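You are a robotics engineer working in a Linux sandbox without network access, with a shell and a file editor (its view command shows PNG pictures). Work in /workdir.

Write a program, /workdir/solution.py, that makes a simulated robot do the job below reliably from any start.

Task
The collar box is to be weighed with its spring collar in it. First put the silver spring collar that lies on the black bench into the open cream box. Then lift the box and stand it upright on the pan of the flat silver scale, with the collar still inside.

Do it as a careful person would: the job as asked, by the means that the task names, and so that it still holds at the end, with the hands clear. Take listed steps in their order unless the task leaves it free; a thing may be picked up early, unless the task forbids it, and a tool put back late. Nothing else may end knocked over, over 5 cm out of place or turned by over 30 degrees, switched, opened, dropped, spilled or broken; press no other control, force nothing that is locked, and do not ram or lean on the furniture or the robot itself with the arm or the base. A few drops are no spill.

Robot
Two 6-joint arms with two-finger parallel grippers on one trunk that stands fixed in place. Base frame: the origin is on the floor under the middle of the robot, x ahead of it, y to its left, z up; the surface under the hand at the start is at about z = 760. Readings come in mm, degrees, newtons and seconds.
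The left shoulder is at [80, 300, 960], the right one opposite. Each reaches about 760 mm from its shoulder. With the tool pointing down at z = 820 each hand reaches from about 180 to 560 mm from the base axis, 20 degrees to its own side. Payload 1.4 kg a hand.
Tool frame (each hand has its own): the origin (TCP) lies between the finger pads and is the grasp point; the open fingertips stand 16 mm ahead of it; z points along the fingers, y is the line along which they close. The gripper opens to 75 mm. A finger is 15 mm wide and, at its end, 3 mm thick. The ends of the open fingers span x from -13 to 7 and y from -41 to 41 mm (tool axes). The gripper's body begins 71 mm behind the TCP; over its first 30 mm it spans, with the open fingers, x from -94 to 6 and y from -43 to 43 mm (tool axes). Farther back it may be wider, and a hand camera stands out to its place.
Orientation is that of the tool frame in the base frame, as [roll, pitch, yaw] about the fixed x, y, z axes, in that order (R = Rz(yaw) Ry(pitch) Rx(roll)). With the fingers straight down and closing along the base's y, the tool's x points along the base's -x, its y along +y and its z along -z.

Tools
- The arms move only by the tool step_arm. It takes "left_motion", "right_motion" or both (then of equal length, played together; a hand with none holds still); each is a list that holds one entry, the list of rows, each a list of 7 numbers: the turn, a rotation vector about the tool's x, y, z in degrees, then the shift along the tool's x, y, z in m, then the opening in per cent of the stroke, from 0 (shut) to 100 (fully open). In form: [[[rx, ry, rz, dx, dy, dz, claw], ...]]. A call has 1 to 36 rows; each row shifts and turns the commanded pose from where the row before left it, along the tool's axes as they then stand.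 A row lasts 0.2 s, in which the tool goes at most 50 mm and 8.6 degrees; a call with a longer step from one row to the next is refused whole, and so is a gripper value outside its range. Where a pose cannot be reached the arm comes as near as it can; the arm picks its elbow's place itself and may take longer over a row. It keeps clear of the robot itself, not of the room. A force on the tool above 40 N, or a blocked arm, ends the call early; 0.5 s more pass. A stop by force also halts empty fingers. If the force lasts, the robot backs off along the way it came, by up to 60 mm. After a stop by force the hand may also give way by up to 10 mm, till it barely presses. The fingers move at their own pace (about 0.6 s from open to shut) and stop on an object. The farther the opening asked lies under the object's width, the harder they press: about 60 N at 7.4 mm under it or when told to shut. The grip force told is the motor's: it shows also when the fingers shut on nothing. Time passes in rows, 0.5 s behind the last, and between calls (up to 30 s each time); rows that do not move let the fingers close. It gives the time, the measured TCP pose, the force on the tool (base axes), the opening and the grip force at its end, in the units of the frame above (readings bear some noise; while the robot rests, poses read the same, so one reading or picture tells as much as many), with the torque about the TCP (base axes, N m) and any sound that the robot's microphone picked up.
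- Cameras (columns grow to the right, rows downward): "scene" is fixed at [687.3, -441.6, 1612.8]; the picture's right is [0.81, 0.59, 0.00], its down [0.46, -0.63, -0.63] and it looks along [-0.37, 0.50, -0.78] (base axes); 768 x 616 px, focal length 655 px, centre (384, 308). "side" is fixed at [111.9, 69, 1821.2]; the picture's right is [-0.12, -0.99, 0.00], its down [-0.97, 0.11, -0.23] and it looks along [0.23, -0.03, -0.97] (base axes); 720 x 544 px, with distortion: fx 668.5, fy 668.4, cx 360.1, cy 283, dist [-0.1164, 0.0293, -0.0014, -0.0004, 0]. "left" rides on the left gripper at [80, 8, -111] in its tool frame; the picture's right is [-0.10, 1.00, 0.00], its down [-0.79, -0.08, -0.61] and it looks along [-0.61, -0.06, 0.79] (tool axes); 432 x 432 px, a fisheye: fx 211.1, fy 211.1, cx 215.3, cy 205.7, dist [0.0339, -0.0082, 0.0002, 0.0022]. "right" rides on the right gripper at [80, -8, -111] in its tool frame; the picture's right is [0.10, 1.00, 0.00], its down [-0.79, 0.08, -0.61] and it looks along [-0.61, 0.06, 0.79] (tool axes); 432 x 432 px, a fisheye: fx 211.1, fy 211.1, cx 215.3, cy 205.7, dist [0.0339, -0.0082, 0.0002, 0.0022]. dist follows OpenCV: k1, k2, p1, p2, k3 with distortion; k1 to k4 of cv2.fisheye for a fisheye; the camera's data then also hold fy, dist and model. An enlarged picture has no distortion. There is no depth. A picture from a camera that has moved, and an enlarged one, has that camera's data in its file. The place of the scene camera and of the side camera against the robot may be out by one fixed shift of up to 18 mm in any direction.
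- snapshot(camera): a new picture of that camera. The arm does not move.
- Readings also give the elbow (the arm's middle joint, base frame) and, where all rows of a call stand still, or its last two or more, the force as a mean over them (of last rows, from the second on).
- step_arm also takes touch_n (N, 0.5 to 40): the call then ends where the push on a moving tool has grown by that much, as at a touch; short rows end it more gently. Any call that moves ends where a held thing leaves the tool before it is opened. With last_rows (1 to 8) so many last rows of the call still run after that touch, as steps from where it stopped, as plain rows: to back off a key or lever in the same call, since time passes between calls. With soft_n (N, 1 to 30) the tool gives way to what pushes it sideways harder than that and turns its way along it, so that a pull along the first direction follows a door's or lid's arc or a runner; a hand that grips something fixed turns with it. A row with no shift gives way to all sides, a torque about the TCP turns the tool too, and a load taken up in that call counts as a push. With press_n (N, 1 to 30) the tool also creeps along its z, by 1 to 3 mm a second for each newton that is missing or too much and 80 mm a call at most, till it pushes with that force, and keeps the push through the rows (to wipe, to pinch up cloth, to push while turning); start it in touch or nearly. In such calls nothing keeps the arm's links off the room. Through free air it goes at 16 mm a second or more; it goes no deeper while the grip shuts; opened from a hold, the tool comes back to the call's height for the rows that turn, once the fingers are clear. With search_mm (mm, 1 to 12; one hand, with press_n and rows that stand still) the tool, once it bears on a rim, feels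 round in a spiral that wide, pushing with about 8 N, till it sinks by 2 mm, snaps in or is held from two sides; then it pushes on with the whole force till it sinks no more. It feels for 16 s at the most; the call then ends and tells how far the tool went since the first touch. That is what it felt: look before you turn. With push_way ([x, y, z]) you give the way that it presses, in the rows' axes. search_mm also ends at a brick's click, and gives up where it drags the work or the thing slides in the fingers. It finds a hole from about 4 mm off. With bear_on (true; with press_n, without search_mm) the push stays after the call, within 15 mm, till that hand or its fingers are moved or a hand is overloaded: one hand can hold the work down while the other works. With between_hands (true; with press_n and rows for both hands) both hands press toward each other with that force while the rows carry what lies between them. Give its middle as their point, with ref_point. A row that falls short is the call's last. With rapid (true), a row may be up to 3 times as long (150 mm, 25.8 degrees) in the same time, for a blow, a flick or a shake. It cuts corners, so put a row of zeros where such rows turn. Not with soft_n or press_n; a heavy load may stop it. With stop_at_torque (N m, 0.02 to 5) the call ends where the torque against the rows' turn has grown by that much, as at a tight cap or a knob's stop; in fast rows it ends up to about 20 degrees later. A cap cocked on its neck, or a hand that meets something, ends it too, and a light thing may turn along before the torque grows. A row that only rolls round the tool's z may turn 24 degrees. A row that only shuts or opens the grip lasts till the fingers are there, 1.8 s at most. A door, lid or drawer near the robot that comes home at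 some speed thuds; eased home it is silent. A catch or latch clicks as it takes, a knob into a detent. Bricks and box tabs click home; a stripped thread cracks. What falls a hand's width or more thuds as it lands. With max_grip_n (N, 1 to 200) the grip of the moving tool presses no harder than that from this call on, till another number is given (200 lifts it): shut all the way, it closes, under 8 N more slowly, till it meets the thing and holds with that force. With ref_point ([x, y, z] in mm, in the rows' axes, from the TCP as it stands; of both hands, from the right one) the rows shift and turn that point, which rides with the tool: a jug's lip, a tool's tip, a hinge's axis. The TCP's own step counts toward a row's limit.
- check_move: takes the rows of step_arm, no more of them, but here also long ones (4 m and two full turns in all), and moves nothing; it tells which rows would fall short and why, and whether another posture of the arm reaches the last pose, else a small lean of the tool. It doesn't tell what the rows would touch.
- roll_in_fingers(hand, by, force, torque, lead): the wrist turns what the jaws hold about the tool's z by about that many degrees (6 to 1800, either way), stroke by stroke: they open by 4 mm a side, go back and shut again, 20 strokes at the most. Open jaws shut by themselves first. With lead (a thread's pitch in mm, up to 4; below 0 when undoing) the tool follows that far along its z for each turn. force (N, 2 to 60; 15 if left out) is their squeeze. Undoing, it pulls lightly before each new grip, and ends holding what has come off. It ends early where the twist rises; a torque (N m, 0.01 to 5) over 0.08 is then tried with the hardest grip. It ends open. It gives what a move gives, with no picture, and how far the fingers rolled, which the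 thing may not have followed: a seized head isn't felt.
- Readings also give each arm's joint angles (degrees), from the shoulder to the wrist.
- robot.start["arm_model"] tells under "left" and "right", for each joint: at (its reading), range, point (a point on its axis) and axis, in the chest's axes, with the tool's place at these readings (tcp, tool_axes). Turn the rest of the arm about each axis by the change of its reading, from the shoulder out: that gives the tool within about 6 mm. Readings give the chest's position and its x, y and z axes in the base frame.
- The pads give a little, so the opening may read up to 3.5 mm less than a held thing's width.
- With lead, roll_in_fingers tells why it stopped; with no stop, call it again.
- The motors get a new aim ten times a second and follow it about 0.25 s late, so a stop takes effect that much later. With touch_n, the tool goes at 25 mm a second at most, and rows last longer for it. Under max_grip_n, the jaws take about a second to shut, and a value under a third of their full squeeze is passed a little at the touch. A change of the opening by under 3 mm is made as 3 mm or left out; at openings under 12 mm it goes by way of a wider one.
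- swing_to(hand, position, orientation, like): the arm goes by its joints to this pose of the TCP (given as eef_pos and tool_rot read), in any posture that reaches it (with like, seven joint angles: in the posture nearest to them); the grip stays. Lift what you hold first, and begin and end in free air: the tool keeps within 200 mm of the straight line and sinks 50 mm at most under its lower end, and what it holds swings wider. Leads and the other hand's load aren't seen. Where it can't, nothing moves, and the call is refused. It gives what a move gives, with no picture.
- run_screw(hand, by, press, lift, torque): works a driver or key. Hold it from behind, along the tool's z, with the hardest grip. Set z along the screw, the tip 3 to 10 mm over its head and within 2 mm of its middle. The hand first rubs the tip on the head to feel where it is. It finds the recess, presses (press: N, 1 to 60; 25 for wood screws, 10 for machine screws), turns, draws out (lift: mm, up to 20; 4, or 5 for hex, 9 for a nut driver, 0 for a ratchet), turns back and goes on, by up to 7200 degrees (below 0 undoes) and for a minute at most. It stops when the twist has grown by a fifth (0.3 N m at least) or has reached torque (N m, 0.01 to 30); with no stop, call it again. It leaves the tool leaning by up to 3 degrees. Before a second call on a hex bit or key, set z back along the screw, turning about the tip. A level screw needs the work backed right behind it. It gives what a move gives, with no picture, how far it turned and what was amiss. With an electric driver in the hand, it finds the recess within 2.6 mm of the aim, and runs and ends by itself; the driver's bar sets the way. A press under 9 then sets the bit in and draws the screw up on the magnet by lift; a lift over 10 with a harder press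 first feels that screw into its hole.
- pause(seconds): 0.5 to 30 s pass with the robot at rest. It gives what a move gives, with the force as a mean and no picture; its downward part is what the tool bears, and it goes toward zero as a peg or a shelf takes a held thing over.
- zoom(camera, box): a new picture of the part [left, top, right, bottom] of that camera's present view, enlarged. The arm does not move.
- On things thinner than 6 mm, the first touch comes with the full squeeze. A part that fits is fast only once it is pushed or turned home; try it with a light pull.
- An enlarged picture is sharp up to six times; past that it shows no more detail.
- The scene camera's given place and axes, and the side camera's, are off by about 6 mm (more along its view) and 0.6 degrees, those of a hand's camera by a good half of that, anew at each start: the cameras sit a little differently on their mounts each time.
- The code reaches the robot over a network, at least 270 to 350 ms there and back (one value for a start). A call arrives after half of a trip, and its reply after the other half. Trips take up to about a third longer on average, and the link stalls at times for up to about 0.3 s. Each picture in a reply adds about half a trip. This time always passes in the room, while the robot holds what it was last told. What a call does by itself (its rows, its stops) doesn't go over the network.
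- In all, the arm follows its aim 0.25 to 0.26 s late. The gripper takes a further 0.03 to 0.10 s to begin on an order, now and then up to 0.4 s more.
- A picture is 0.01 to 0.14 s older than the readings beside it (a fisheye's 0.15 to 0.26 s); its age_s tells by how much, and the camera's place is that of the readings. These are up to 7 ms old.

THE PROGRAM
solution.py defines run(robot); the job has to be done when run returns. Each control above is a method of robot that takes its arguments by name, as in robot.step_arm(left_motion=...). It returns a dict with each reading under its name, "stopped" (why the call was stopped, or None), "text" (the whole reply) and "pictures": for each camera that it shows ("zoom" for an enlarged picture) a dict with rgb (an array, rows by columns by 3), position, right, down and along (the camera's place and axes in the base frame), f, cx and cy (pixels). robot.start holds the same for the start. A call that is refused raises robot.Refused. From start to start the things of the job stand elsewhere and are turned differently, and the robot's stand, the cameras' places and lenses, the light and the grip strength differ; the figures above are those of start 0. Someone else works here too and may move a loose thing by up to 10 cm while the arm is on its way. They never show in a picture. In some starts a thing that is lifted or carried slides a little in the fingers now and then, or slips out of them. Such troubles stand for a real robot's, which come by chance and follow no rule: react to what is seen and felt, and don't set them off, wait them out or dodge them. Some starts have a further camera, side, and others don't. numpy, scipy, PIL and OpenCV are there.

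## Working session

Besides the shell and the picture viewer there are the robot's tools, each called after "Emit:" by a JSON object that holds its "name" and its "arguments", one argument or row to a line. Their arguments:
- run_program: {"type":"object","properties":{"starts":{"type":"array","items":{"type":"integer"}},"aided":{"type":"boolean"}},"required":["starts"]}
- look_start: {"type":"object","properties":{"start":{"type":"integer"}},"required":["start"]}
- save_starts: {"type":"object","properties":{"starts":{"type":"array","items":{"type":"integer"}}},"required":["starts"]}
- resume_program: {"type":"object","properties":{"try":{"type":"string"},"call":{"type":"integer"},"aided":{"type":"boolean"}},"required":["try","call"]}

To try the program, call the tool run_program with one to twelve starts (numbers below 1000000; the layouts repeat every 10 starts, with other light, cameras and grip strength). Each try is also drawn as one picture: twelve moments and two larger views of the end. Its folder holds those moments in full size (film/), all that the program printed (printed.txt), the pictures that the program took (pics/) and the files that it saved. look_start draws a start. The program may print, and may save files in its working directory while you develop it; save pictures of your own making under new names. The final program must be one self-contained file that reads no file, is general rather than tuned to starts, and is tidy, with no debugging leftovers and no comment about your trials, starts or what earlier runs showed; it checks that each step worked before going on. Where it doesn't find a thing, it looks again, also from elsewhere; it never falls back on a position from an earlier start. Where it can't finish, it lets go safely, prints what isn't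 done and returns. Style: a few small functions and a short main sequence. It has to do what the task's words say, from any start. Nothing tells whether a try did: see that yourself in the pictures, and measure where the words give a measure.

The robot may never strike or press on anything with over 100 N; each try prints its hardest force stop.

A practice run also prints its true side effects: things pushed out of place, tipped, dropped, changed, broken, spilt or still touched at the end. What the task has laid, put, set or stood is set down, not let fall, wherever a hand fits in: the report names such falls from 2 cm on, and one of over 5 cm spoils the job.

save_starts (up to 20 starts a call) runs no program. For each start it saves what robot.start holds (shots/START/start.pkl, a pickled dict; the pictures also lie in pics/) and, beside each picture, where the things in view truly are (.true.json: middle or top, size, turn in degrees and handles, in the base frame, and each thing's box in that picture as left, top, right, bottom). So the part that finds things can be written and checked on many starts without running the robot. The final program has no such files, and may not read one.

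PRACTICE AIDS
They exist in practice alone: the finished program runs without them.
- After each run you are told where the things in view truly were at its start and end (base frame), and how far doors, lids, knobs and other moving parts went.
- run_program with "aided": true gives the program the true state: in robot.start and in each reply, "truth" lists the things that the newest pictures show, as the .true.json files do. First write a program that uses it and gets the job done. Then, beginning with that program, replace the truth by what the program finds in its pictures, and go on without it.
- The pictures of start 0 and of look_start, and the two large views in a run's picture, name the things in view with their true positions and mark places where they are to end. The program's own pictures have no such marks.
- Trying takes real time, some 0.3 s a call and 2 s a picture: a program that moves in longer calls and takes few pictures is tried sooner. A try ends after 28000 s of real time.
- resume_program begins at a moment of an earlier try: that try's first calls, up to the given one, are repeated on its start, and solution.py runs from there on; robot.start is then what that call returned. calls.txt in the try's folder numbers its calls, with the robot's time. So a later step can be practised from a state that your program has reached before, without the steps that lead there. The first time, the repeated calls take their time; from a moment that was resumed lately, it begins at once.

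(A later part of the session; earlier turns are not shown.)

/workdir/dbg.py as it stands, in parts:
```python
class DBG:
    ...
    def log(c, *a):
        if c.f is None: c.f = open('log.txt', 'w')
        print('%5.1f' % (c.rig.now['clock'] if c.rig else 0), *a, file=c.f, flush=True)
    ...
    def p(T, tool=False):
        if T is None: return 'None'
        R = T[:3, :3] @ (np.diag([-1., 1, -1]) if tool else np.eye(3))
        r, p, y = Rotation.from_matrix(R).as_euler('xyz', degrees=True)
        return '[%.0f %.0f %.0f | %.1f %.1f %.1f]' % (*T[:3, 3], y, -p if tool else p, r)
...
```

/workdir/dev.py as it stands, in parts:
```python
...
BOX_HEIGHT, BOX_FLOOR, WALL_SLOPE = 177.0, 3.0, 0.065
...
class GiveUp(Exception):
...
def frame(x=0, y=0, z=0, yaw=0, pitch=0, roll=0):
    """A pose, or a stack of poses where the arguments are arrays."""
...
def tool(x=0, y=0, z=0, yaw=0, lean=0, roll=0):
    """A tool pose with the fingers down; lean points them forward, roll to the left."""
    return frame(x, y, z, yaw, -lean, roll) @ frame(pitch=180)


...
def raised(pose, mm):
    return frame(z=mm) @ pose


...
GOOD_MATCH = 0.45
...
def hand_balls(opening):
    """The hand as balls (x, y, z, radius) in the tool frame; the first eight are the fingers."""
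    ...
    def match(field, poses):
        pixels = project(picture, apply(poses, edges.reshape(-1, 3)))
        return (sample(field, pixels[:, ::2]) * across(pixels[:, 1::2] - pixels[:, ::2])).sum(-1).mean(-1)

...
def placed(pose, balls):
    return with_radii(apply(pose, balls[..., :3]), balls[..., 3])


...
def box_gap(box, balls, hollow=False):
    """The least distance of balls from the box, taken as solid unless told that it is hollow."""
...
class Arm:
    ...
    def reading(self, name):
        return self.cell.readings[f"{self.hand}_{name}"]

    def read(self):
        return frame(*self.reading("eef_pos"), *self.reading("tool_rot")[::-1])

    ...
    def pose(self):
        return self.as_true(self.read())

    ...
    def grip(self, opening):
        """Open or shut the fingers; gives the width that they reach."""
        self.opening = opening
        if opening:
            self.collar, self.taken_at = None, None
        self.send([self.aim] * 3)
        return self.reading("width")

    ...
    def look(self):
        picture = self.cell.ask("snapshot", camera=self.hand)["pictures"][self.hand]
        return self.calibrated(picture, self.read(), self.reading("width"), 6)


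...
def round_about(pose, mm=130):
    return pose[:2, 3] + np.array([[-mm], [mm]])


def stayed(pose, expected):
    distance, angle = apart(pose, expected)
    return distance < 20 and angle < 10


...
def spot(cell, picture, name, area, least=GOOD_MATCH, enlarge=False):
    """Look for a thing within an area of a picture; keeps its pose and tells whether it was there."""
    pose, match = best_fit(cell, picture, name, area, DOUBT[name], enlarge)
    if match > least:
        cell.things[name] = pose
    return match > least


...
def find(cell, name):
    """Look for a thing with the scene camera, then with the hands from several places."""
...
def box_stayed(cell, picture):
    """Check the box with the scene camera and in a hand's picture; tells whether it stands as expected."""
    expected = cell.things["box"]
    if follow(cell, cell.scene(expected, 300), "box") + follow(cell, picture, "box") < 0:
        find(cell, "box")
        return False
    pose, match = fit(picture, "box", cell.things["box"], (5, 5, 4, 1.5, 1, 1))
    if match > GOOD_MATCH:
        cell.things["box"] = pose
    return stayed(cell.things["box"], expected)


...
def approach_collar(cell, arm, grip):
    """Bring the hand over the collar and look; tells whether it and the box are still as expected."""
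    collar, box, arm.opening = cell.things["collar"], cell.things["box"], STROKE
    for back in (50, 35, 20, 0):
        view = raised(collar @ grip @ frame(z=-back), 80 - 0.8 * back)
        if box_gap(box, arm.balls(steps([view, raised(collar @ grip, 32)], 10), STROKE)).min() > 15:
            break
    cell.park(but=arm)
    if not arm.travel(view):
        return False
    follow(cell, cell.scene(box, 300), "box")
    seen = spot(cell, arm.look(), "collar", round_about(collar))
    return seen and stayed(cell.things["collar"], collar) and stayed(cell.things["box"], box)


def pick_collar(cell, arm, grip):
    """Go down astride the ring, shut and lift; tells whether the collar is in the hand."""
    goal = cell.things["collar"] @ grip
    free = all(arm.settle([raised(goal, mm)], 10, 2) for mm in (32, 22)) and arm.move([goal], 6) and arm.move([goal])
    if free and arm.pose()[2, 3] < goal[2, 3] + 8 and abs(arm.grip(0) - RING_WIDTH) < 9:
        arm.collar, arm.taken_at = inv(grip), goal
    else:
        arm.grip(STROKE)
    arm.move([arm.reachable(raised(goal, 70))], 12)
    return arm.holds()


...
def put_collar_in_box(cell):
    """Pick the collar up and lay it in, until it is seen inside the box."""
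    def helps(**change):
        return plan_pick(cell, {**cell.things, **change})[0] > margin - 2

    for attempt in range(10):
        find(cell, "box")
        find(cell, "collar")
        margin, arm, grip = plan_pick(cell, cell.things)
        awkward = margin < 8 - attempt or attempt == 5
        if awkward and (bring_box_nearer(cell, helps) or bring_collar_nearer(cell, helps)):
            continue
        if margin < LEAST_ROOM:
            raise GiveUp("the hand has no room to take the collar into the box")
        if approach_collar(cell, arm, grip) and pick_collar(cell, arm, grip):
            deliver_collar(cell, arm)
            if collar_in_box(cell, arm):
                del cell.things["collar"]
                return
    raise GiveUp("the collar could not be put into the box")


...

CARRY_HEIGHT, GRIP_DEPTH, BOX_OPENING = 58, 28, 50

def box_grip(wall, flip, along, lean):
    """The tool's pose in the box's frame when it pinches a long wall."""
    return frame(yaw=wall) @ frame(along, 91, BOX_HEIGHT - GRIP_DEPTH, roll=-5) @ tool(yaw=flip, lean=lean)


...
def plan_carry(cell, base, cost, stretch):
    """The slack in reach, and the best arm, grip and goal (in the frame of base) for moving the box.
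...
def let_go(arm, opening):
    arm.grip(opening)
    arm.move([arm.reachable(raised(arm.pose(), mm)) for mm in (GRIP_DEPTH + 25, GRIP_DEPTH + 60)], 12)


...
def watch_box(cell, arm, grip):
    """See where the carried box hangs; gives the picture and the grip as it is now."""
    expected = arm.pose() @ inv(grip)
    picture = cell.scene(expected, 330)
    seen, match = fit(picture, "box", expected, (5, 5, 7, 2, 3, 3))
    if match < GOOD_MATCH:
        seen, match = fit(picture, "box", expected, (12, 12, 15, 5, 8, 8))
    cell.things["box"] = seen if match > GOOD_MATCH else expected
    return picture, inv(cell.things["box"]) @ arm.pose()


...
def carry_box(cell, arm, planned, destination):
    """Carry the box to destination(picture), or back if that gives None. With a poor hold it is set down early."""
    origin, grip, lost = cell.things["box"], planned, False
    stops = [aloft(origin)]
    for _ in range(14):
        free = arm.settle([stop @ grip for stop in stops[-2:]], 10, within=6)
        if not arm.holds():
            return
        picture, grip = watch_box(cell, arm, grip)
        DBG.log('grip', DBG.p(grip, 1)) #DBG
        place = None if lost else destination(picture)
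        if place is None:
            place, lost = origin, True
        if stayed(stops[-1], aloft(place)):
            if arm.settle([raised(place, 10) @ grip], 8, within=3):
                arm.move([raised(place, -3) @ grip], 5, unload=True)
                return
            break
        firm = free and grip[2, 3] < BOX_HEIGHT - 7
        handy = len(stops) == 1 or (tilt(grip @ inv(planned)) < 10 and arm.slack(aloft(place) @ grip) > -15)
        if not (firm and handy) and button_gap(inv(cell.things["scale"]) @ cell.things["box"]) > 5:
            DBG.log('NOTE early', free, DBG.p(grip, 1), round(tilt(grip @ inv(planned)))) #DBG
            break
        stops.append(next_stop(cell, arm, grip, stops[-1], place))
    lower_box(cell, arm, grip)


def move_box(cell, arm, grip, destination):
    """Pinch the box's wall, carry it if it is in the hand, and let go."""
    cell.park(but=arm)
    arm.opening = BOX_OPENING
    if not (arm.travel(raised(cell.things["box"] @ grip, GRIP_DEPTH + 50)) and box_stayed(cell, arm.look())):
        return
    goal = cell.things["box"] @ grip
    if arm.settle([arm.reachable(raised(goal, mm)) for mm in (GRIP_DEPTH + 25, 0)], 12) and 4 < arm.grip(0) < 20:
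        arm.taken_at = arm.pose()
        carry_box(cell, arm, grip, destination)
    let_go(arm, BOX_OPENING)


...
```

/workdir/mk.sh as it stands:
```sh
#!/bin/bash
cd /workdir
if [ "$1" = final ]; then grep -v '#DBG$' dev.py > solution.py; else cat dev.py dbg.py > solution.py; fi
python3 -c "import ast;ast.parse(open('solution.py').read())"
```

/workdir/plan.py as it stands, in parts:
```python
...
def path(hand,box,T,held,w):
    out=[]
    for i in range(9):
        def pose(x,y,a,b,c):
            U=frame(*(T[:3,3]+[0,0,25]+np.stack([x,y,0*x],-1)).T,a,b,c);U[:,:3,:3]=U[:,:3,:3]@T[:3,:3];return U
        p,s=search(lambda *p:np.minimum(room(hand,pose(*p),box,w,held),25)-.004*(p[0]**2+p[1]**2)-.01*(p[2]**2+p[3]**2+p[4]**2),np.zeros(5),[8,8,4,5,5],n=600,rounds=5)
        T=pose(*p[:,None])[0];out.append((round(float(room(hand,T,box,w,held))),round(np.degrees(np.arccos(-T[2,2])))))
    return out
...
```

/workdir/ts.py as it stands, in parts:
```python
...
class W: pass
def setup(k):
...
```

```bash
cd /workdir; cat sm.py; cat dbg.py | head -80; ls t runs
```

```text
#!/usr/bin/env python3
# summary of runs: sm.py 007
import sys,re,glob
for d in sorted(glob.glob(f'runs/{sys.argv[1]}_start*'),key=lambda d:int(d.split('start')[1])):
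    try: L=[l.rstrip() for l in open(d+'/log.txt')]
    except Exception as e: print(d,e); continue
    out=[];last={};held=None;lastw={}
    for l in L:
        t=l.split()[0]
        m=re.match(r'\s*\S+   (left|right) \d+ \[(.*?)\] F \[(.*?)\] w (\S+) (\S+)(.*)',l)
        if m:
            h,w,g,rest=m[1],float(m[4]),float(m[5]),m[6].strip()
            F=[float(x) for x in m[3].split()]
            if g>20 and held is None: held=h; out.append(f'{t}:G{h[0]}{w:.0f}')
            elif held==h and (g<20 or abs(w-lastw[h])>2.5):
                out.append(f'{t}:w{w:.0f}/{g:.0f}')
                if g<20: held=None; last={k:v for k,v in last.items() if k=='scale'}
            lastw[h]=w
            if rest: out.append(f'{t}:!{rest[:70]}')
            if sum(f*f for f in F)**.5>20: out.append(f'{t}:F{sum(f*f for f in F)**.5:.0f}')
        elif 'TRUTH' in l:
            k=l.split()[2]; p=eval(l[l.index('['):l.index(']')+1]); yaw=float(l.split(']')[1].split()[0])
            if k in last and (held is None or k=='scale') and max(abs(a-b) for a,b in zip(p,last[k][0]))>2.5:
                out.append(f'{t}:MOVED {k} {[round(a-b) for a,b in zip(p,last[k][0])]} {yaw-last[k][1]:.0f}')
            if held is None or k=='scale': last[k]=(p,yaw)
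        elif re.search('on scale|wires|drop plan|NOTE',l): out.append(t+':'+re.sub(r'\s+',' ',' '.join(l.split()[1:]).split(' [')[0] if 'drop' in l else ' '.join(l.split()[1:])))
    print(d.split('/')[1],L[-1].split()[0],'|',' '.join(out)[:900])

class DBG:
    n = 0; f = None; rig = None; recs = []
    @classmethod
    def log(c, *a):
        if c.f is None: c.f = open('log.txt', 'w')
        print('%5.1f' % (c.rig.now['clock'] if c.rig else 0), *a, file=c.f, flush=True)
    @staticmethod
    def p(T, tool=False):
        if T is None: return 'None'
        R = T[:3, :3] @ (np.diag([-1., 1, -1]) if tool else np.eye(3))
        r, p, y = Rotation.from_matrix(R).as_euler('xyz', degrees=True)
        return '[%.0f %.0f %.0f | %.1f %.1f %.1f]' % (*T[:3, 3], y, -p if tool else p, r)
    @classmethod
    def fit(c, name, pics, E, project, apply, a, b, match, spread, vis):
        c.n += 1
        ims = []
        for p in pics:
            im = p['rgb'][:, :, ::-1].copy(); im[p['clear'] < .5] //= 2
            for T, col in ((a, (255, 0, 0)), (b, (0, 0, 255))):
                for u in project(p, apply(T, E[:, 0])):
                    if abs(u).max() < 1e4: cv2.circle(im, (int(round(u[0])), int(round(u[1]))), 1, col, -1)
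            ims.append(cv2.resize(im, (im.shape[1] * 432 // im.shape[0], 432), interpolation=cv2.INTER_AREA))
        cv2.imwrite('fit%02d_%s.jpg' % (c.n, name), np.hstack(ims))
        import pickle
        pickle.dump((name, [{k: (v > .5 if k == 'clear' else v) for k, v in p.items() if k != 'grey'} for p in pics], a, b, spread), open('fit%02d.pkl' % c.n, 'wb'))
        c.log('fit', c.n, name, c.p(a), '->', c.p(b), '%.2f' % match, 'hand' if pics[-1].get('model') else 'zoom', 'vis %.2f' % vis)
    @classmethod
    def truth(c, reply):
        for t in reply.get('truth') or []:
            if 'size' in t and 'centre' in t and t['name'].split()[-1] in ('box', 'collar', 'scale') and 'soft' not in t['name']:
                s = (t['name'].split()[-1], t['centre'], t['yaw'], t['tilt'], t['foot_top_z'][0])
                if s not in c.recs[-6:]: c.recs.append(s); c.log('      TRUTH', *s)
runs:
002_start2
002_start5
003_start2
004_start2
006_start0
006_start3
007_start1
007_start2
007_start4
007_start5
007_start6
007_start7
007_start8
007_start9
008_start1
008_start10
008_start13
008_start14
008_start15
008_start17
008_start19
008_start2
009_start11
009_start12
009_start16
009_start18
009_start20
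009_start24
009_start35
009_start38
010_start100
010_start101
010_start102
010_start103
010_start104
010_start105
010_start106
010_start107
010_start108
010_start109
011_start110
011_start111
011_start112
011_start113
011_start114
011_start116
011_start117
011_start118
012_start101
012_start117
012_start120
012_start122
012_start123
012_start124
012_start126
013_start124
013_start130
013_start135
013_start138
013_start139
014_start135
014_start142
014_start148
014_start149
015_start200
015_start211
015_start222
015_start233
015_start244
015_start255
015_start266
015_start277
015_start288
015_start299
016_start288
017_start10
017_start101
017_start117
017_start118
017_start20
017_start288
017_start309
017_start35

t:
agree.py
btn.py
col.py
d1.py
d2.py
d3.py
dev_v1.py
dev_v2.py
dev_v4_bug.py
dev_v5.py
dev_v6.py
dev_v7.py
dev_v8.py
dev_v9.py
final_v3.py
final_v4.py
fing.py
fing2.py
fit01.pkl
fit01_box.jpg
fit02.pkl
fit02_box.jpg
fit03.pkl
fit03_scale.jpg
fit04.pkl
fit04_scale.jpg
fit05.pkl
fit05_collar.jpg
fit06.pkl
fit06_collar.jpg
fit07.pkl
fit07_box.jpg
fit08.pkl
fit08_box.jpg
fit09.pkl
fit09_scale.jpg
fit10.pkl
fit10_scale.jpg
fit11.pkl
fit11_collar.jpg
fit12.pkl
fit12_collar.jpg
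fit13.pkl
fit13_box.jpg
fit14.pkl
fit14_scale.jpg
fit15.pkl
fit15_box.jpg
fit16.pkl
fit16_scale.jpg
log.txt
m.py
one.py
top.py
```

```bash
cd /workdir; cat > t/piv.py <<'E'
import sys,re,glob
for d in sorted(glob.glob('runs/0*_start*')):
    if d<'runs/008': continue
    try: L=[l.rstrip() for l in open(d+'/log.txt')]
    except: continue
    held=False;out=[]
    for l in L:
        m=re.match(r'\s*\S+   (left|right) \d+ \[(.*?)\] F \[(.*?)\] w (\S+) (\S+)(.*)',l)
        if m:
            w,g=float(m[4]),float(m[5])
            if not held and g>20 and w<25: held=True; out.append(f'\n      G{g:.0f} w{w:.1f}'); lw=w
            elif held and w>30: held=False
            elif held: lw=w
        elif held and l.split()[1]=='grip':
            v=[float(x) for x in re.findall(r'-?[\d.]+',l)[1:]]
            out.append(f'(w{lw:.1f} z{v[2]:.0f} l{v[4]:.0f} r{v[5]:.0f})')
    print(d[5:],''.join(o if o[0]=='\n' else ' '+o for o in out).replace('\n      ',' | '))
E
python3 t/piv.py | cut -c1-260
```

```text
008_start1  | G59 w9.2 (w9.2 z145 l39 r-10) (w9.2 z144 l39 r-10) (w9.2 z145 l39 r-10) (w9.2 z145 l39 r-10) (w9.2 z146 l39 r-10)
008_start10  | G60 w8.1 (w9.2 z148 l20 r-5) (w9.2 z153 l17 r-8) (w9.2 z154 l17 r-8) (w9.2 z155 l16 r-8)
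008_start13  | G52 w8.8 (w8.5 z146 l19 r-8) (w8.5 z147 l20 r-8) (w8.5 z146 l20 r-8) (w8.5 z145 l20 r-9)
008_start14  | G51 w9.2 (w10.0 z153 l27 r-7) (w10.0 z154 l27 r-7) (w10.0 z153 l26 r-7) (w10.0 z155 l26 r-8) (w10.0 z155 l30 r-8)
008_start15  | G53 w9.6 (w9.4 z156 l38 r-11) (w9.4 z156 l38 r-11) (w9.4 z156 l38 r-11) (w8.8 z151 l37 r-11) | G53 w8.3 (w8.3 z147 l14 r-8) (w8.3 z146 l14 r-8) (w8.3 z146 l14 r-8) (w8.3 z147 l14 r-8)
008_start17  | G52 w9.5 (w9.5 z148 l39 r10) (w9.5 z148 l39 r10) (w9.5 z148 l39 r10) (w9.5 z149 l39 r10) (w9.5 z151 l39 r10) (w9.5 z151 l38 r11)
008_start19  | G54 w8.9 (w8.9 z144 l41 r-9) (w8.9 z145 l41 r-9) (w8.9 z144 l41 r-9) (w8.9 z146 l40 r-9) | G54 w8.6 (w8.6 z148 l15 r-7) (w8.6 z148 l15 r-7) (w8.6 z150 l15 r-7) (w8.6 z150 l15 r-8)
008_start2  | G57 w8.4 (w10.0 z156 l17 r-12) (w10.0 z157 l17 r-12) (w10.0 z154 l16 r-10) (w10.0 z154 l17 r-10) (w10.0 z154 l18 r-10) (w10.0 z154 l19 r-9)
009_start11  | G58 w8.7 (w8.7 z147 l28 r8) (w8.7 z147 l28 r9) (w8.7 z147 l28 r9) | G58 w8.8 (w8.8 z146 l18 r-8) (w10.5 z161 l19 r-8) (w10.5 z161 l19 r-8) (w10.5 z162 l19 r-8) (w10.5 z164 l15 r-7) (w10.5 z165 l15 r-7)
009_start12  | G57 w8.5 (w8.3 z149 l20 r-8) (w8.3 z149 l20 r-8) | G57 w9.0 (w8.6 z149 l26 r10) (w8.6 z151 l26 r10) (w8.6 z151 l26 r10) (w8.6 z153 l26 r10)
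009_start16  | G53 w8.6 (w8.4 z147 l19 r-8) (w8.4 z145 l19 r-8) | G53 w9.0 (w8.8 z141 l24 r-7) (w8.8 z139 l24 r-7) (w8.8 z138 l23 r-7) (w8.8 z139 l23 r-8)
009_start18  | G57 w8.3 (w8.1 z141 l16 r-8) (w8.1 z140 l16 r-7) (w8.1 z141 l16 r-7) (w8.1 z142 l17 r-7) (w8.1 z142 l17 r-7) | G58 w9.2 (w8.8 z150 l20 r8) (w8.8 z150 l20 r8) (w8.8 z150 l20 r9)
009_start20  | G60 w8.4 (w8.4 z148 l20 r-8) (w8.4 z148 l20 r-8) | G60 w8.6 (w8.4 z149 l19 r-8) (w8.4 z148 l19 r-8) | G60 w8.8 (w8.6 z149 l19 r-7) (w8.6 z147 l20 r-8) (w8.6 z145 l20 r-9) (w8.6 z147 l20 r-8)
009_start24  | G52 w9.0 (w8.6 z148 l20 r-8) (w8.6 z149 l20 r-8) (w8.6 z149 l20 r-8) | G51 w9.0 (w8.6 z147 l20 r-8) (w8.6 z149 l20 r-8) (w8.6 z150 l20 r-8) (w8.6 z149 l20 r-8) (w8.6 z150 l20 r-8)
009_start35  | G53 w8.5 (w8.5 z144 l38 r9) (w8.5 z142 l39 r8) (w8.5 z143 l38 r9) | G53 w8.1 (w8.1 z143 l16 r-8) (w8.1 z141 l16 r-8) (w8.1 z140 l16 r-8) (w8.1 z141 l16 r-8)
009_start38  | G57 w8.6 (w8.5 z146 l20 r-8) (w8.5 z148 l20 r-8) (w8.5 z149 l20 r-8) (w8.5 z149 l20 r-8) (w8.5 z149 l20 r-9) | G57 w8.6 (w8.2 z144 l16 r-8) (w8.2 z145 l16 r-8)
010_start100  | G60 w8.2 (w8.2 z148 l17 r-7) (w8.2 z147 l17 r-8) (w8.2 z143 l17 r-8) (w8.2 z143 l17 r-7)
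010_start101  | G58 w9.2 (w9.0 z138 l39 r-7) (w10.4 z161 l40 r-5) (w9.9 z176 l41 r-14) (w9.9 z179 l41 r-14) (w9.9 z179 l41 r-14) (w9.9 z180 l41 r-14) (w9.7 z180 l44 r-13) (w9.7 z180 l44 r-14)
010_start102  | G57 w8.8 (w8.7 z149 l19 r-9) (w8.7 z149 l19 r-8) (w8.7 z148 l20 r-8) (w8.7 z147 l19 r-8) (w8.7 z147 l19 r-8)
010_start103  | G52 w8.7 (w8.5 z148 l19 r-8) (w8.5 z148 l19 r-8) (w8.5 z147 l19 r-9) (w8.7 z147 l19 r-8)
010_start104  | G51 w9.2 (w9.0 z149 l30 r-9) (w9.0 z148 l30 r-9) (w8.5 z142 l32 r-9) (w8.5 z141 l32 r-9)
010_start105  | G53 w9.2 (w9.0 z149 l36 r-10) (w9.0 z148 l36 r-11) (w9.0 z149 l36 r-11) | G53 w8.8 (w8.7 z152 l15 r-7) (w8.7 z151 l15 r-9) (w8.7 z149 l15 r-9) (w8.7 z149 l16 r-9) (w8.7 z151 l16 r-8)
010_start106  | G53 w8.9 (w8.9 z149 l26 r-9) (w8.6 z144 l26 r-9) (w8.6 z143 l26 r-9) (w8.6 z142 l25 r-9) (w8.6 z139 l26 r-10)
010_start107  | G50 w9.3 (w9.2 z147 l40 r9) (w9.2 z148 l40 r9) (w9.3 z148 l40 r10) (w9.3 z150 l40 r10) (w9.3 z149 l40 r11)
010_start108  | G57 w8.4 (w8.4 z146 l19 r8) (w8.4 z146 l19 r8) (w8.4 z146 l19 r8) (w8.4 z145 l20 r8) (w8.4 z144 l19 r8)
010_start109  | G54 w9.0 (w9.0 z149 l38 r-10) (w9.0 z149 l39 r-10) (w9.0 z149 l39 r-10) (w9.0 z149 l39 r-9) | G54 w7.5 (w7.5 z143 l9 r-8) (w7.5 z143 l9 r-8) (w7.5 z141 l9 r-7) (w7.5 z139 l9 r-7)
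011_start110  | G60 w8.7 (w8.4 z147 l19 r-8) (w8.4 z145 l19 r-8) (w8.4 z146 l19 r-8) (w8.4 z146 l19 r-9) (w8.4 z147 l19 r-9) (w8.4 z148 l19 r-9)
011_start111  | G38 w0.0 | G58 w9.0 (w9.0 z146 l39 r-9) (w9.0 z141 l39 r-9) (w9.0 z142 l40 r-9) (w9.0 z143 l40 r-9) (w9.0 z143 l39 r-9) (w9.0 z144 l39 r-8)
011_start112  | G56 w8.4 (w8.4 z147 l19 r-9) (w8.4 z146 l19 r-8) (w8.4 z146 l19 r-8) (w8.4 z144 l19 r-8) (w8.4 z146 l19 r-8)
011_start113  | G52 w8.7 (w8.7 z149 l20 r-9) (w8.7 z147 l20 r-8) (w8.7 z148 l20 r-9) (w8.7 z148 l20 r-9) (w8.7 z148 l20 r-9)
011_start114  | G51 w8.3 (w8.3 z143 l36 r10) (w8.3 z140 l36 r10) (w8.3 z140 l35 r10) (w8.3 z142 l35 r10) (w8.3 z141 l35 r10)
011_start116  | G53 w8.7 (w8.7 z149 l25 r-10) (w8.7 z149 l25 r-10) (w8.7 z150 l25 r-9) (w8.7 z146 l25 r-8) (w8.7 z145 l25 r-7) (w8.7 z146 l25 r-7) (w8.7 z145 l25 r-7)
011_start117  | G40 w0.0 | G51 w9.3 (w10.4 z167 l39 r6) (w11.6 z177 l41 r17) (w11.6 z179 l41 r16) (w11.0 z179 l42 r14) (w10.1 z181 l43 r3) (w10.3 z181 l43 r3) (w11.0 z181 l43 r3) (w11.2 z181 l43 r3) (w11.2 z181 l43 r3) (w11.2 z181 l43 r3) (w11.2 z181 l43 r3) (
011_start118  | G58 w8.9 (w10.0 z160 l18 r9) (w10.0 z158 l18 r8) (w10.0 z162 l18 r9) | G57 w8.9 (w8.6 z146 l20 r8) (w8.6 z150 l19 r9) (w8.6 z146 l19 r9) (w8.6 z146 l19 r9) (w8.6 z148 l19 r9)
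012_start101  | G58 w8.8 (w8.6 z135 l41 r-8) (w8.6 z134 l40 r-8) (w8.6 z133 l40 r-8) (w8.6 z135 l40 r-8) (w8.6 z135 l40 r-8) (w8.6 z135 l40 r-8)
012_start117  | G51 w9.1 (w9.1 z156 l40 r5) (w9.1 z145 l39 r9) (w9.1 z141 l39 r9) (w9.1 z143 l39 r9) (w9.1 z141 l40 r8) (w9.1 z142 l40 r8)
012_start120  | G60 w8.4 (w8.4 z147 l20 r-8) (w8.4 z146 l20 r-7) (w8.4 z144 l19 r-7) | G60 w8.6 (w8.6 z148 l20 r9) (w8.6 z147 l20 r9) (w8.6 z150 l20 r9) (w8.6 z149 l20 r9)
012_start122  | G57 w9.0 (w8.7 z150 l19 r-10) (w8.7 z151 l19 r-9) (w8.7 z148 l18 r-8) (w8.7 z149 l19 r-9) (w8.7 z150 l19 r-9) | G57 w8.7 (w8.7 z143 l40 r8) (w8.7 z141 l40 r8) (w8.7 z139 l40 r9) (w8.7 z137 l40 r9) (w8.7 z140 l40 r9) (w8.7 z138 l40 r9)
012_start123  | G52 w9.2 (w8.5 z149 l18 r-8) (w8.5 z147 l18 r-8) (w8.5 z147 l17 r-8)
012_start124  | G40 w0.0
012_start126  | G40 w0.0 | G54 w8.8 (w8.6 z146 l26 r-9) (w8.8 z145 l26 r-8) (w8.8 z143 l26 r-9) (w8.8 z144 l26 r-8) (w10.6 z165 l27 r-8)
013_start124  | G39 w0.0 | G51 w8.6 (w8.6 z139 l34 r8) (w8.6 z137 l35 r8) (w8.6 z137 l35 r8) (w10.5 z161 l36 r7) (w10.5 z162 l36 r6)
013_start130  | G60 w8.5 (w8.5 z147 l20 r-9) (w8.5 z145 l20 r-8) (w8.5 z145 l20 r-8) (w8.5 z146 l20 r-8) | G60 w8.8 (w8.8 z148 l21 r-8) (w8.8 z149 l21 r-8) (w8.8 z147 l21 r-8)
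013_start135  | G53 w9.5 (w9.9 z160 l36 r-10)
013_start138  | G57 w9.0 (w8.8 z151 l20 r8) (w8.8 z151 l20 r8) (w8.8 z150 l20 r8) (w8.8 z151 l20 r9) (w8.8 z151 l20 r9) (w8.8 z151 l20 r9)
013_start139  | G54 w9.1 (w9.1 z145 l39 r-9) (w9.1 z144 l40 r-10) (w9.1 z144 l40 r-10) | G54 w7.7 (w7.6 z148 l-9 r8) (w7.6 z144 l-9 r8) (w7.6 z143 l-9 r8) (w7.6 z142 l-9 r8) (w7.6 z143 l-9 r8)
014_start135  | G53 w9.7 (w9.7 z154 l37 r-9) (w9.5 z189 l37 r-8) | G53 w9.2 (w9.1 z147 l39 r-10) (w9.0 z143 l40 r-9) (w8.7 z139 l42 r-9) (w8.7 z140 l43 r-9) (w8.7 z141 l42 r-9) (w8.7 z141 l42 r-9)
014_start142  | G44 w0.0 | G57 w8.1 (w8.1 z142 l20 r-9) (w8.1 z147 l16 r-9) (w8.1 z147 l16 r-9) (w8.1 z145 l16 r-8) (w8.1 z145 l16 r-8)
014_start148  | G57 w8.4 (w8.4 z145 l19 r8) (w8.4 z143 l19 r8) (w8.4 z141 l19 r8) (w8.4 z141 l19 r8) (w8.4 z141 l19 r8) (w8.4 z141 l19 r8)
014_start149  | G53 w9.2 (w9.0 z146 l39 r-9) (w9.0 z146 l39 r-9) (w8.8 z142 l38 r-10) | G54 w7.0 (w7.0 z144 l-4 r8) (w7.0 z143 l-4 r8) (w7.0 z143 l-4 r8) (w6.4 z137 l-6 r9) (w6.4 z139 l-6 r9)
016_start288  | G58 w10.0 (w9.8 z152 l20 r8) (w12.2 z152 l20 r8) (w11.4 z155 l19 r18) | G57 w10.0 (w9.8 z153 l19 r8) (w12.9 z153 l19 r8) (w11.5 z159 l28 r16) | G57 w7.9 (w7.9 z140 l20 r9) (w7.9 z136 l19 r9) (w7.9 z137 l19 r9) (w7.9 z139 l19 r9) (w7.9 z135 l19 
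017_start10  | G60 w8.1 (w8.1 z149 l19 r-9) (w8.1 z145 l19 r-8) (w8.1 z143 l19 r-8) (w8.1 z142 l19 r-8) (w8.1 z143 l19 r-8) (w8.1 z144 l18 r-8)
017_start101  | G58 w8.8 (w8.6 z134 l41 r-8) (w8.6 z133 l40 r-8) (w8.6 z132 l40 r-8) (w8.6 z133 l40 r-8) (w8.6 z134 l42 r-8) (w8.6 z134 l42 r-8)
017_start117  | G51 w8.6 (w8.6 z148 l39 r5) (w8.6 z138 l40 r8) (w8.6 z136 l42 r10) (w8.6 z137 l43 r9) (w8.6 z135 l43 r9) (w8.6 z135 l43 r9)
017_start118  | G57 w8.4 (w8.4 z145 l19 r8) (w8.4 z144 l19 r9) (w8.4 z143 l19 r9) (w8.1 z143 l16 r9) (w8.1 z143 l16 r9) (w7.6 z139 l12 r8)
017_start20  | G60 w8.4 (w8.4 z148 l19 r8) (w8.4 z148 l19 r8) | G60 w9.7 (w9.2 z153 l19 r-8) (w9.2 z150 l20 r-8) (w9.2 z151 l19 r-8) (w9.2 z149 l19 r-8) (w12.0 z155 l20 r-20) | G60 w9.0 (w8.8 z145 l21 r-9) (w8.4 z144 l19 r-8)
017_start288  | G57 w8.8 (w11.8 z160 l19 r19) (w11.5 z158 l18 r19) | G57 w10.2 (w9.8 z156 l18 r8) (w9.3 z152 l15 r9) (w9.2 z152 l15 r9) (w9.2 z154 l15 r9) (w9.3 z153 l14 r9)
017_start309  | G54 w8.9 (w8.9 z146 l39 r-8) (w8.9 z147 l39 r-8) (w8.9 z148 l39 r-8) (w8.9 z150 l38 r-8) | G54 w8.2 (w8.2 z149 l9 r-7) (w8.2 z146 l10 r-7) (w8.2 z145 l10 r-8) (w8.2 z149 l10 r-7) (w8.2 z148 l10 r-8)
017_start35  | G53 w9.5 (w9.4 z151 l37 r8) (w9.4 z152 l37 r8) (w9.4 z153 l36 r9) | G52 w9.4 (w9.1 z148 l38 r-9) (w9.1 z145 l38 r-9) (w9.1 z145 l38 r-9) (w9.1 z146 l38 r-9) (w9.1 z146 l38 r-9)
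```

```bash
cd /workdir; cat ts.py; python3 ts.py 0 10 -a | cut -c1-220 | head -120
```

```text
"""kinematic dry run on random layouts: perfect tracking and perception; reports least gaps by phase"""
import os,sys,inspect
os.environ['OMP_NUM_THREADS']='1';os.environ['OPENBLAS_NUM_THREADS']='1'
from lib import truth,start
import dev
exec(open('dbg.py').read(),dev.__dict__)
from dev import *
V='-v' in sys.argv
dev.DBG.log=classmethod(lambda c,*a:print('   ',*a) if V else 0)
P=dev.DBG.p
class W: pass
def setup(k):
    i=k%10; t=truth(i);c=t['spring collar'];b=t['A-marked box'];s=t['kitchen scale']
    T0=dict(collar=frame(*c['centre'][:2],BENCH,c['yaw'])@frame(-32,0,0),box=frame(*b['centre'][:2],BENCH,b['yaw']),scale=frame(*s['centre'][:2],BENCH,s['yaw']+90))
    r=np.random.default_rng(k)
    while True:
        T=dict(T0)
        if k>=10:
            for n in T: T[n]=nudged(T[n],*r.uniform(-10,10,2),0,r.uniform(-1,1)*{'collar':180 if k>=1000 else 25,'box':10,'scale':10}[n])
            n=list(T)[r.integers(3)]; d=r.uniform(0,6.28); m=r.uniform(40,100); T[n]=nudged(T[n],m*np.cos(d),m*np.sin(d),0)
        g=lambda a,sh,b:outside(apply(inv(T[a])@T[b],EDGES[b][:,0]),*sh).min()
        if k<10 or (g('box',BOX_RIM,'collar')>5 and g('box',BOX_RIM,'scale')>-5 and g('scale',SCALE_TOP,'collar')>5): break
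    W.T=T; W.held=None; W.log={}; W.rows=0; W.inbox=None; W.seq=[]
    return Cell(type('R',(),{'start':start(i)}))
def note(key,v):
    ph='/'.join(f.function for f in inspect.stack(0)[::-1] if f.function in PH)
    ph=ph.split('/'); ph='/'.join(ph[-2:])
    if v<W.log.get((key,ph),1e9): W.log[key,ph]=v
PH={'approach_collar','pick_collar','lower_collar','deliver_collar','put_down','collar_in_box','move_box','carry_box','let_go','park','travel'}
def send(self,aims):
    T=W.T
    if not len(aims): return True
    aims=np.array(aims); W.rows+=len(aims)
    mine=W.held and W.held[0] is self
    note('slack',posture(self.hand,aims)[0].min())
    other=[a for a in self.cell.arms if a is not self][0]
    B=self.balls(aims,self.opening if self.opening else 60 if mine and W.held[1]=='collar' else 10,W.held[2] if mine and W.held[1]=='collar' else None)
    O=other.balls(other.pose(),75)
    note('arms',(norm(B[:,:,None,:3]-O[:,:3],axis=-1)-B[:,:,None,3]-O[:,3]).min())
    if mine and W.held[1]=='box':
        boxes=aims@W.held[2]
        note('box-arm2',box_gap(boxes,np.broadcast_to(O,(len(aims),)+O.shape)).min())
        note('box-own',box_gap(boxes,B[:,8:],True).min())
        feet=apply(boxes,EDGES['box'][-30:,0])
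        sc=apply(inv(T['scale']),feet)
        if inspect.stack(0)[2].function!='carry_box': note('box-scale',corner_gap(outside(sc,*SCALE_TOP),sc[...,2]-18).min())
        T['box']=boxes[-1]
    else:
        note('box',box_gap(T['box'],B,True).min())
        if mine: T['collar']=aims[-1]@W.held[2]
    note('bench',(B[:,8:len(hand_balls(0)),2]-B[:,8:len(hand_balls(0)),3]).min()-BENCH)
    sc=apply(inv(T['scale']),B[...,:3]); note('scale',(corner_gap(outside(sc,*SCALE_TOP),sc[...,2]-18)-B[...,3]).min())
    self.aim=aims[-1]
    R=dict(self.cell.readings); R[self.hand+'_eef_pos']=aims[-1][:3,3]; R[self.hand+'_tool_rot']=Rotation.from_matrix(aims[-1][:3,:3]).as_euler('xyz',degrees=True)
    self.cell.readings=R
    return True
def grip(self,opening):
    self.opening=opening; R=self.cell.readings=dict(self.cell.readings); w=opening
    if opening:
        self.collar,self.taken_at=None,None
        if W.held and W.held[0] is self:
            p=W.T[W.held[1]]; W.seq.append(W.held[1][0]+self.hand[0])
            if W.held[1]=='collar': W.inbox=outside(apply(inv(W.T['box']),[p[:3,3]])[0],*BOX_MOUTH)<0
            else: W.T['box']=frame(*p[:2,3],BENCH+18*(p[2,3]>BENCH+9),heading(p[:3,0]))
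            W.held=None
    else:
        n='collar' if self.pose()[2,3]<BENCH+60 else 'box'; W.held=(self,n,inv(self.pose())@W.T[n]); w=60 if n=='collar' else 10
    R[self.hand+'_width']=w; R[self.hand+'_gripper_force']=50
    return w
Arm.send=send; Arm.grip=grip; Arm.look=lambda s:None; Cell.scene=lambda s,*a:None
def find(cell,n): cell.park(); cell.things[n]=W.T[n]
dev.find=find; dev.follow=lambda *a:1; dev.spot=lambda *a:True; dev.box_stayed=lambda *a:True; dev.collar_stayed=lambda *a:True
dev.within_box=lambda *a:None; dev.sweep=lambda *a:[np.eye(4)]
dev.fit=lambda p,n,pose,d:(W.T[n],1. if n=='box' or W.inbox else 0.)
LIM={'slack':-1,'arms':30,'box-arm2':20,'box-own':0,'box-scale':3,'box':3,'bench':3,'scale':5}
def job(k):
    cell=setup(k); d=' '.join('%s(%d %d %d)'%(n[0],*W.T[n][:2,3],heading(W.T[n][:3,0])) for n in W.T); res='ok'
    try: cell.park(); dev.put_collar_in_box(cell); dev.stand_box_on_scale(cell)
    except GiveUp as e: res='FAIL '+str(e)
    bad=['%s@%s %.0f'%(*key,v) for key,v in W.log.items() if v<LIM[key[0]]]
    return '%d %s %s rows %d %s | %s'%(k,res,' '.join(W.seq),W.rows,d,'; '.join(bad)), bool(bad) or res!='ok'
if __name__=='__main__':
    import multiprocessing as mp
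    with mp.Pool(2) as pool:
        n=0
        for r,bad in pool.imap(job,range(int(sys.argv[1]),int(sys.argv[2]))):
            n+=1
            if bad or '-a' in sys.argv: print(r,flush=True)
        print(n,'done')
0 ok cr bl rows 245 c(484 -179 142) b(412 56 -176) s(346 290 0) | 
1 ok cr bl rows 274 c(681 -241 157) b(568 -27 10) s(530 228 0) | 
2 ok cr bl rows 257 c(535 -215 180) b(476 19 180) s(530 255 0) | 
3 ok cr bl rows 248 c(595 -162 -178) b(457 16 4) s(467 240 0) | 
4 ok cr bl rows 281 c(369 -177 -94) b(520 93 0) s(480 303 0) | 
5 ok br cr bl rows 408 c(575 -305 73) b(612 -34 12) s(561 190 0) | 
6 ok cr bl rows 248 c(374 -248 162) b(425 -21 -173) s(480 223 0) | 
7 ok cr bl rows 280 c(646 -260 -133) b(539 33 -8) s(597 290 0) | 
8 ok cr br rows 250 c(469 -416 -127) b(422 -238 -173) s(430 -2 0) | 
9 ok br cr bl rows 359 c(464 -294 -123) b(661 -121 89) s(559 190 0) | 
10 done
```

```bash
cd /workdir; python3 ts.py 0 10 -a -v 2>&1 | grep -E "carry plan|ok" > /tmp/d28.txt; sed -i 's/CARRY_HEIGHT, GRIP_DEPTH, BOX_OPENING = 58, 28, 50/CARRY_HEIGHT, GRIP_DEPTH, BOX_OPENING = 58, 34, 50/' dev.py
cat > t/depth.py <<'E'
import sys; sys.path.insert(0,'/workdir')
import ts, dev, numpy as np
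from dev import *
for k in range(10):
    row=[]
    for D in (28,34,38):
        dev.GRIP_DEPTH=D
        cell=ts.setup(k); cell.things=dict(ts.W.T); del cell.things['collar']
        s,arm,g,goal=dev.plan_carry(cell,cell.things['scale'],dev.off_pan,25)
        cam=box_gap(np.eye(4),placed(g,hand_balls(40)[8:]))
        row.append('%s %.0f %s cam %.0f'%(arm.hand[0],s,dev.DBG.p(g,1),cam))
    print(k,' || '.join(row))
E
python3 t/depth.py
```

```text
0 l 50 [-0 -91 149 | -178.2 19.9 -5.3] cam 20 || l 32 [-0 -91 143 | -178.2 19.9 -5.3] cam 14 || l 20 [-0 -91 139 | -178.2 20.0 -5.3] cam 10
1 l 19 [-15 91 149 | 3.8 37.3 -6.3] cam 10 || l 18 [-16 91 143 | 2.9 30.4 -5.8] cam 9 || l 18 [-25 91 139 | 2.0 21.8 -5.4] cam 9
2 l 24 [1 -91 149 | -178.2 19.9 -5.3] cam 20 || l 29 [-1 -91 143 | -178.2 19.9 -5.3] cam 14 || l 20 [0 -91 139 | -178.2 19.8 -5.3] cam 10
3 l 20 [-0 91 149 | 2.3 24.7 -5.5] cam 18 || l 24 [-1 91 143 | 2.5 26.2 -5.6] cam 11 || l 22 [2 91 139 | 1.7 18.7 -5.3] cam 11
4 l 18 [-14 -91 149 | -3.7 36.6 6.2] cam 9 || l 33 [-0 91 143 | 1.8 19.7 -5.3] cam 14 || l 20 [-0 91 139 | 1.8 20.0 -5.3] cam 10
5 l 18 [-18 91 149 | 4.3 40.3 -6.6] cam 9 || l 15 [-35 91 143 | 3.1 32.1 -5.9] cam 8 || l 10 [-37 91 139 | 2.7 28.1 -5.7] cam 7
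6 l 19 [0 -91 149 | -177.1 29.8 -5.8] cam 11 || l 26 [-1 -91 143 | -178.2 20.0 -5.3] cam 14 || l 20 [-1 -91 139 | -178.2 20.0 -5.3] cam 10
7 l 18 [-18 -91 149 | -4.3 40.4 6.6] cam 9 || l 18 [-4 91 143 | 2.6 27.0 -5.6] cam 11 || l 18 [-13 91 139 | 2.0 21.9 -5.4] cam 9
8 r 50 [0 91 149 | 178.2 19.9 5.3] cam 20 || r 32 [0 91 143 | 178.2 19.9 5.3] cam 14 || r 20 [0 91 139 | 178.2 19.9 5.3] cam 10
9 r -1 [-39 91 149 | 5.8 49.0 -7.6] cam 3 || r -11 [-38 91 143 | 5.1 45.7 -7.2] cam -0 || r -18 [-38 91 139 | 4.7 43.2 -6.9] cam -3
```

```bash
cd /workdir; python3 - <<'E'
s=open('dev.py').read()
def rep(a,b):
    global s
    assert s.count(a)==1,(a,s.count(a))
    s=s.replace(a,b)
rep('''    seen = spot(cell, arm.look(), "collar", round_about(collar))
    return seen and stayed(cell.things["collar"], collar) and stayed(cell.things["box"], box)
''','''    if not spot(cell, arm.look(), "collar", round_about(collar)):
        del cell.things["collar"]
        return False
    return stayed(cell.things["collar"], collar) and stayed(cell.things["box"], box)
''')
rep('''    goal = cell.things["collar"] @ grip
    free = all(''','''    goal = cell.things.pop("collar") @ grip
    free = all(''')
rep('''        find(cell, "box")
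        find(cell, "collar")
''','''        find(cell, "box")
        if "collar" not in cell.things:
            find(cell, "collar")
''')
rep('''                del cell.things["collar"]
                return
''','''                return
''')
rep('''    """The tool's pose in the box's frame when it pinches a long wall."""
    return frame(yaw=wall) @ frame(along, 91, BOX_HEIGHT - GRIP_DEPTH, roll=-5) @ tool(yaw=flip, lean=lean)
''','''    """The tool's pose in the box's frame when it pinches a long wall; a leaning hand goes less deep."""
    height = BOX_HEIGHT - GRIP_DEPTH + np.interp(lean, (25, 40), (0, 6))
    return frame(yaw=wall) @ frame(along, 91, height, roll=-5) @ tool(yaw=flip, lean=lean)
''')
rep('''    """See where the carried box hangs; gives the picture and the grip as it is now."""''',
'''    """See where the carried box hangs; gives the picture, the grip as it is now and whether that is firm."""''')
rep('''    return picture, inv(cell.things["box"]) @ arm.pose()
''','''    grip, pried_open = inv(cell.things["box"]) @ arm.pose(), arm.reading("width") > 11
    return picture, grip, grip[2, 3] < BOX_HEIGHT - 7 and (match > GOOD_MATCH or not pried_open)
''')
rep('''        picture, grip = watch_box(cell, arm, grip)
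''','''        picture, grip, firm = watch_box(cell, arm, grip)
''')
rep('''        firm = free and grip[2, 3] < BOX_HEIGHT - 7
''','')
rep('''        if not (firm and handy) and''','''        if not (free and firm and handy) and''')
rep('''raised(cell.things["box"] @ grip, GRIP_DEPTH + 50)''','''raised(cell.things["box"] @ grip, GRIP_DEPTH + 45)''')
rep('''(GRIP_DEPTH + 25, GRIP_DEPTH + 60)''','''(GRIP_DEPTH + 22, GRIP_DEPTH + 55)''')
rep('''for mm in (GRIP_DEPTH + 25, 0)]''','''for mm in (GRIP_DEPTH + 22, 0)]''')
open('dev.py','w').write(s)
E
python3 t/depth.py | cut -d'|' -f4-5; python3 ts.py 0 10 -a | cut -c1-200; time python3 ts.py 10 130 | cut -c1-220
```

```text
 l 32 [0 -91 143 | -178.2 19.9 -5.3] cam 14 
 l 19 [-16 91 148 | 3.9 37.8 -6.3] cam 10 
 l 28 [-1 -91 143 | -178.2 19.9 -5.3] cam 14 
 l 26 [-5 91 144 | 2.5 26.8 -5.6] cam 12 
 l 19 [-16 -91 148 | -3.8 36.8 6.3] cam 10 
 l 18 [-18 91 149 | 4.3 40.4 -6.6] cam 9 
 l 22 [7 -91 144 | -177.3 28.0 -5.7] cam 12 
 l 18 [-18 -91 149 | -4.3 40.4 6.6] cam 9 
 r 32 [0 91 143 | 178.2 19.9 5.3] cam 14 
 r -1 [-39 91 149 | 5.8 49.0 -7.6] cam 3 
0 ok cr bl rows 244 c(484 -179 142) b(412 56 -176) s(346 290 0) | 
1 ok cr bl rows 273 c(681 -241 157) b(568 -27 10) s(530 228 0) | 
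2 ok cr bl rows 257 c(535 -215 180) b(476 19 180) s(530 255 0) | 
3 ok cr bl rows 250 c(595 -162 -178) b(457 16 4) s(467 240 0) | 
4 ok cr bl rows 280 c(369 -177 -94) b(520 93 0) s(480 303 0) | 
5 ok bl cr bl rows 388 c(575 -305 73) b(612 -34 12) s(561 190 0) | 
6 ok cr bl rows 246 c(374 -248 162) b(425 -21 -173) s(480 223 0) | 
7 ok cr bl rows 280 c(646 -260 -133) b(539 33 -8) s(597 290 0) | 
8 ok cr br rows 249 c(469 -416 -127) b(422 -238 -173) s(430 -2 0) | 
9 ok br cr bl rows 358 c(464 -294 -123) b(661 -121 89) s(559 190 0) | 
10 done
49 ok cr br bl rows 374 c(522 -340 -128) b(663 -117 79) s(564 199 0) | slack@deliver_collar/travel -2
51 ok br cr cr bl rows 411 c(763 -292 144) b(562 -21 5) s(536 232 -1) | bench@pick_collar -2
90 ok cr bl rows 252 c(435 -121 151) b(407 62 175) s(354 282 -3) | box@pick_collar 2; box@deliver_collar/travel 2
98 ok br cr cr bl rows 492 c(501 -375 -148) b(417 -246 -176) s(425 -11 -4) | box@deliver_collar/lower_collar 2
105 ok cr bl rows 323 c(499 -324 52) b(612 -36 6) s(568 190 2) | slack@approach_collar/travel -1; slack@deliver_collar/travel -2
120 done
real	3m6.710s
user	5m59.716s
sys	0m4.267s
```

```bash
cd /workdir; cp dev.py t/dev_v10.py; ./mk.sh dev
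```

```text
(no output)
```

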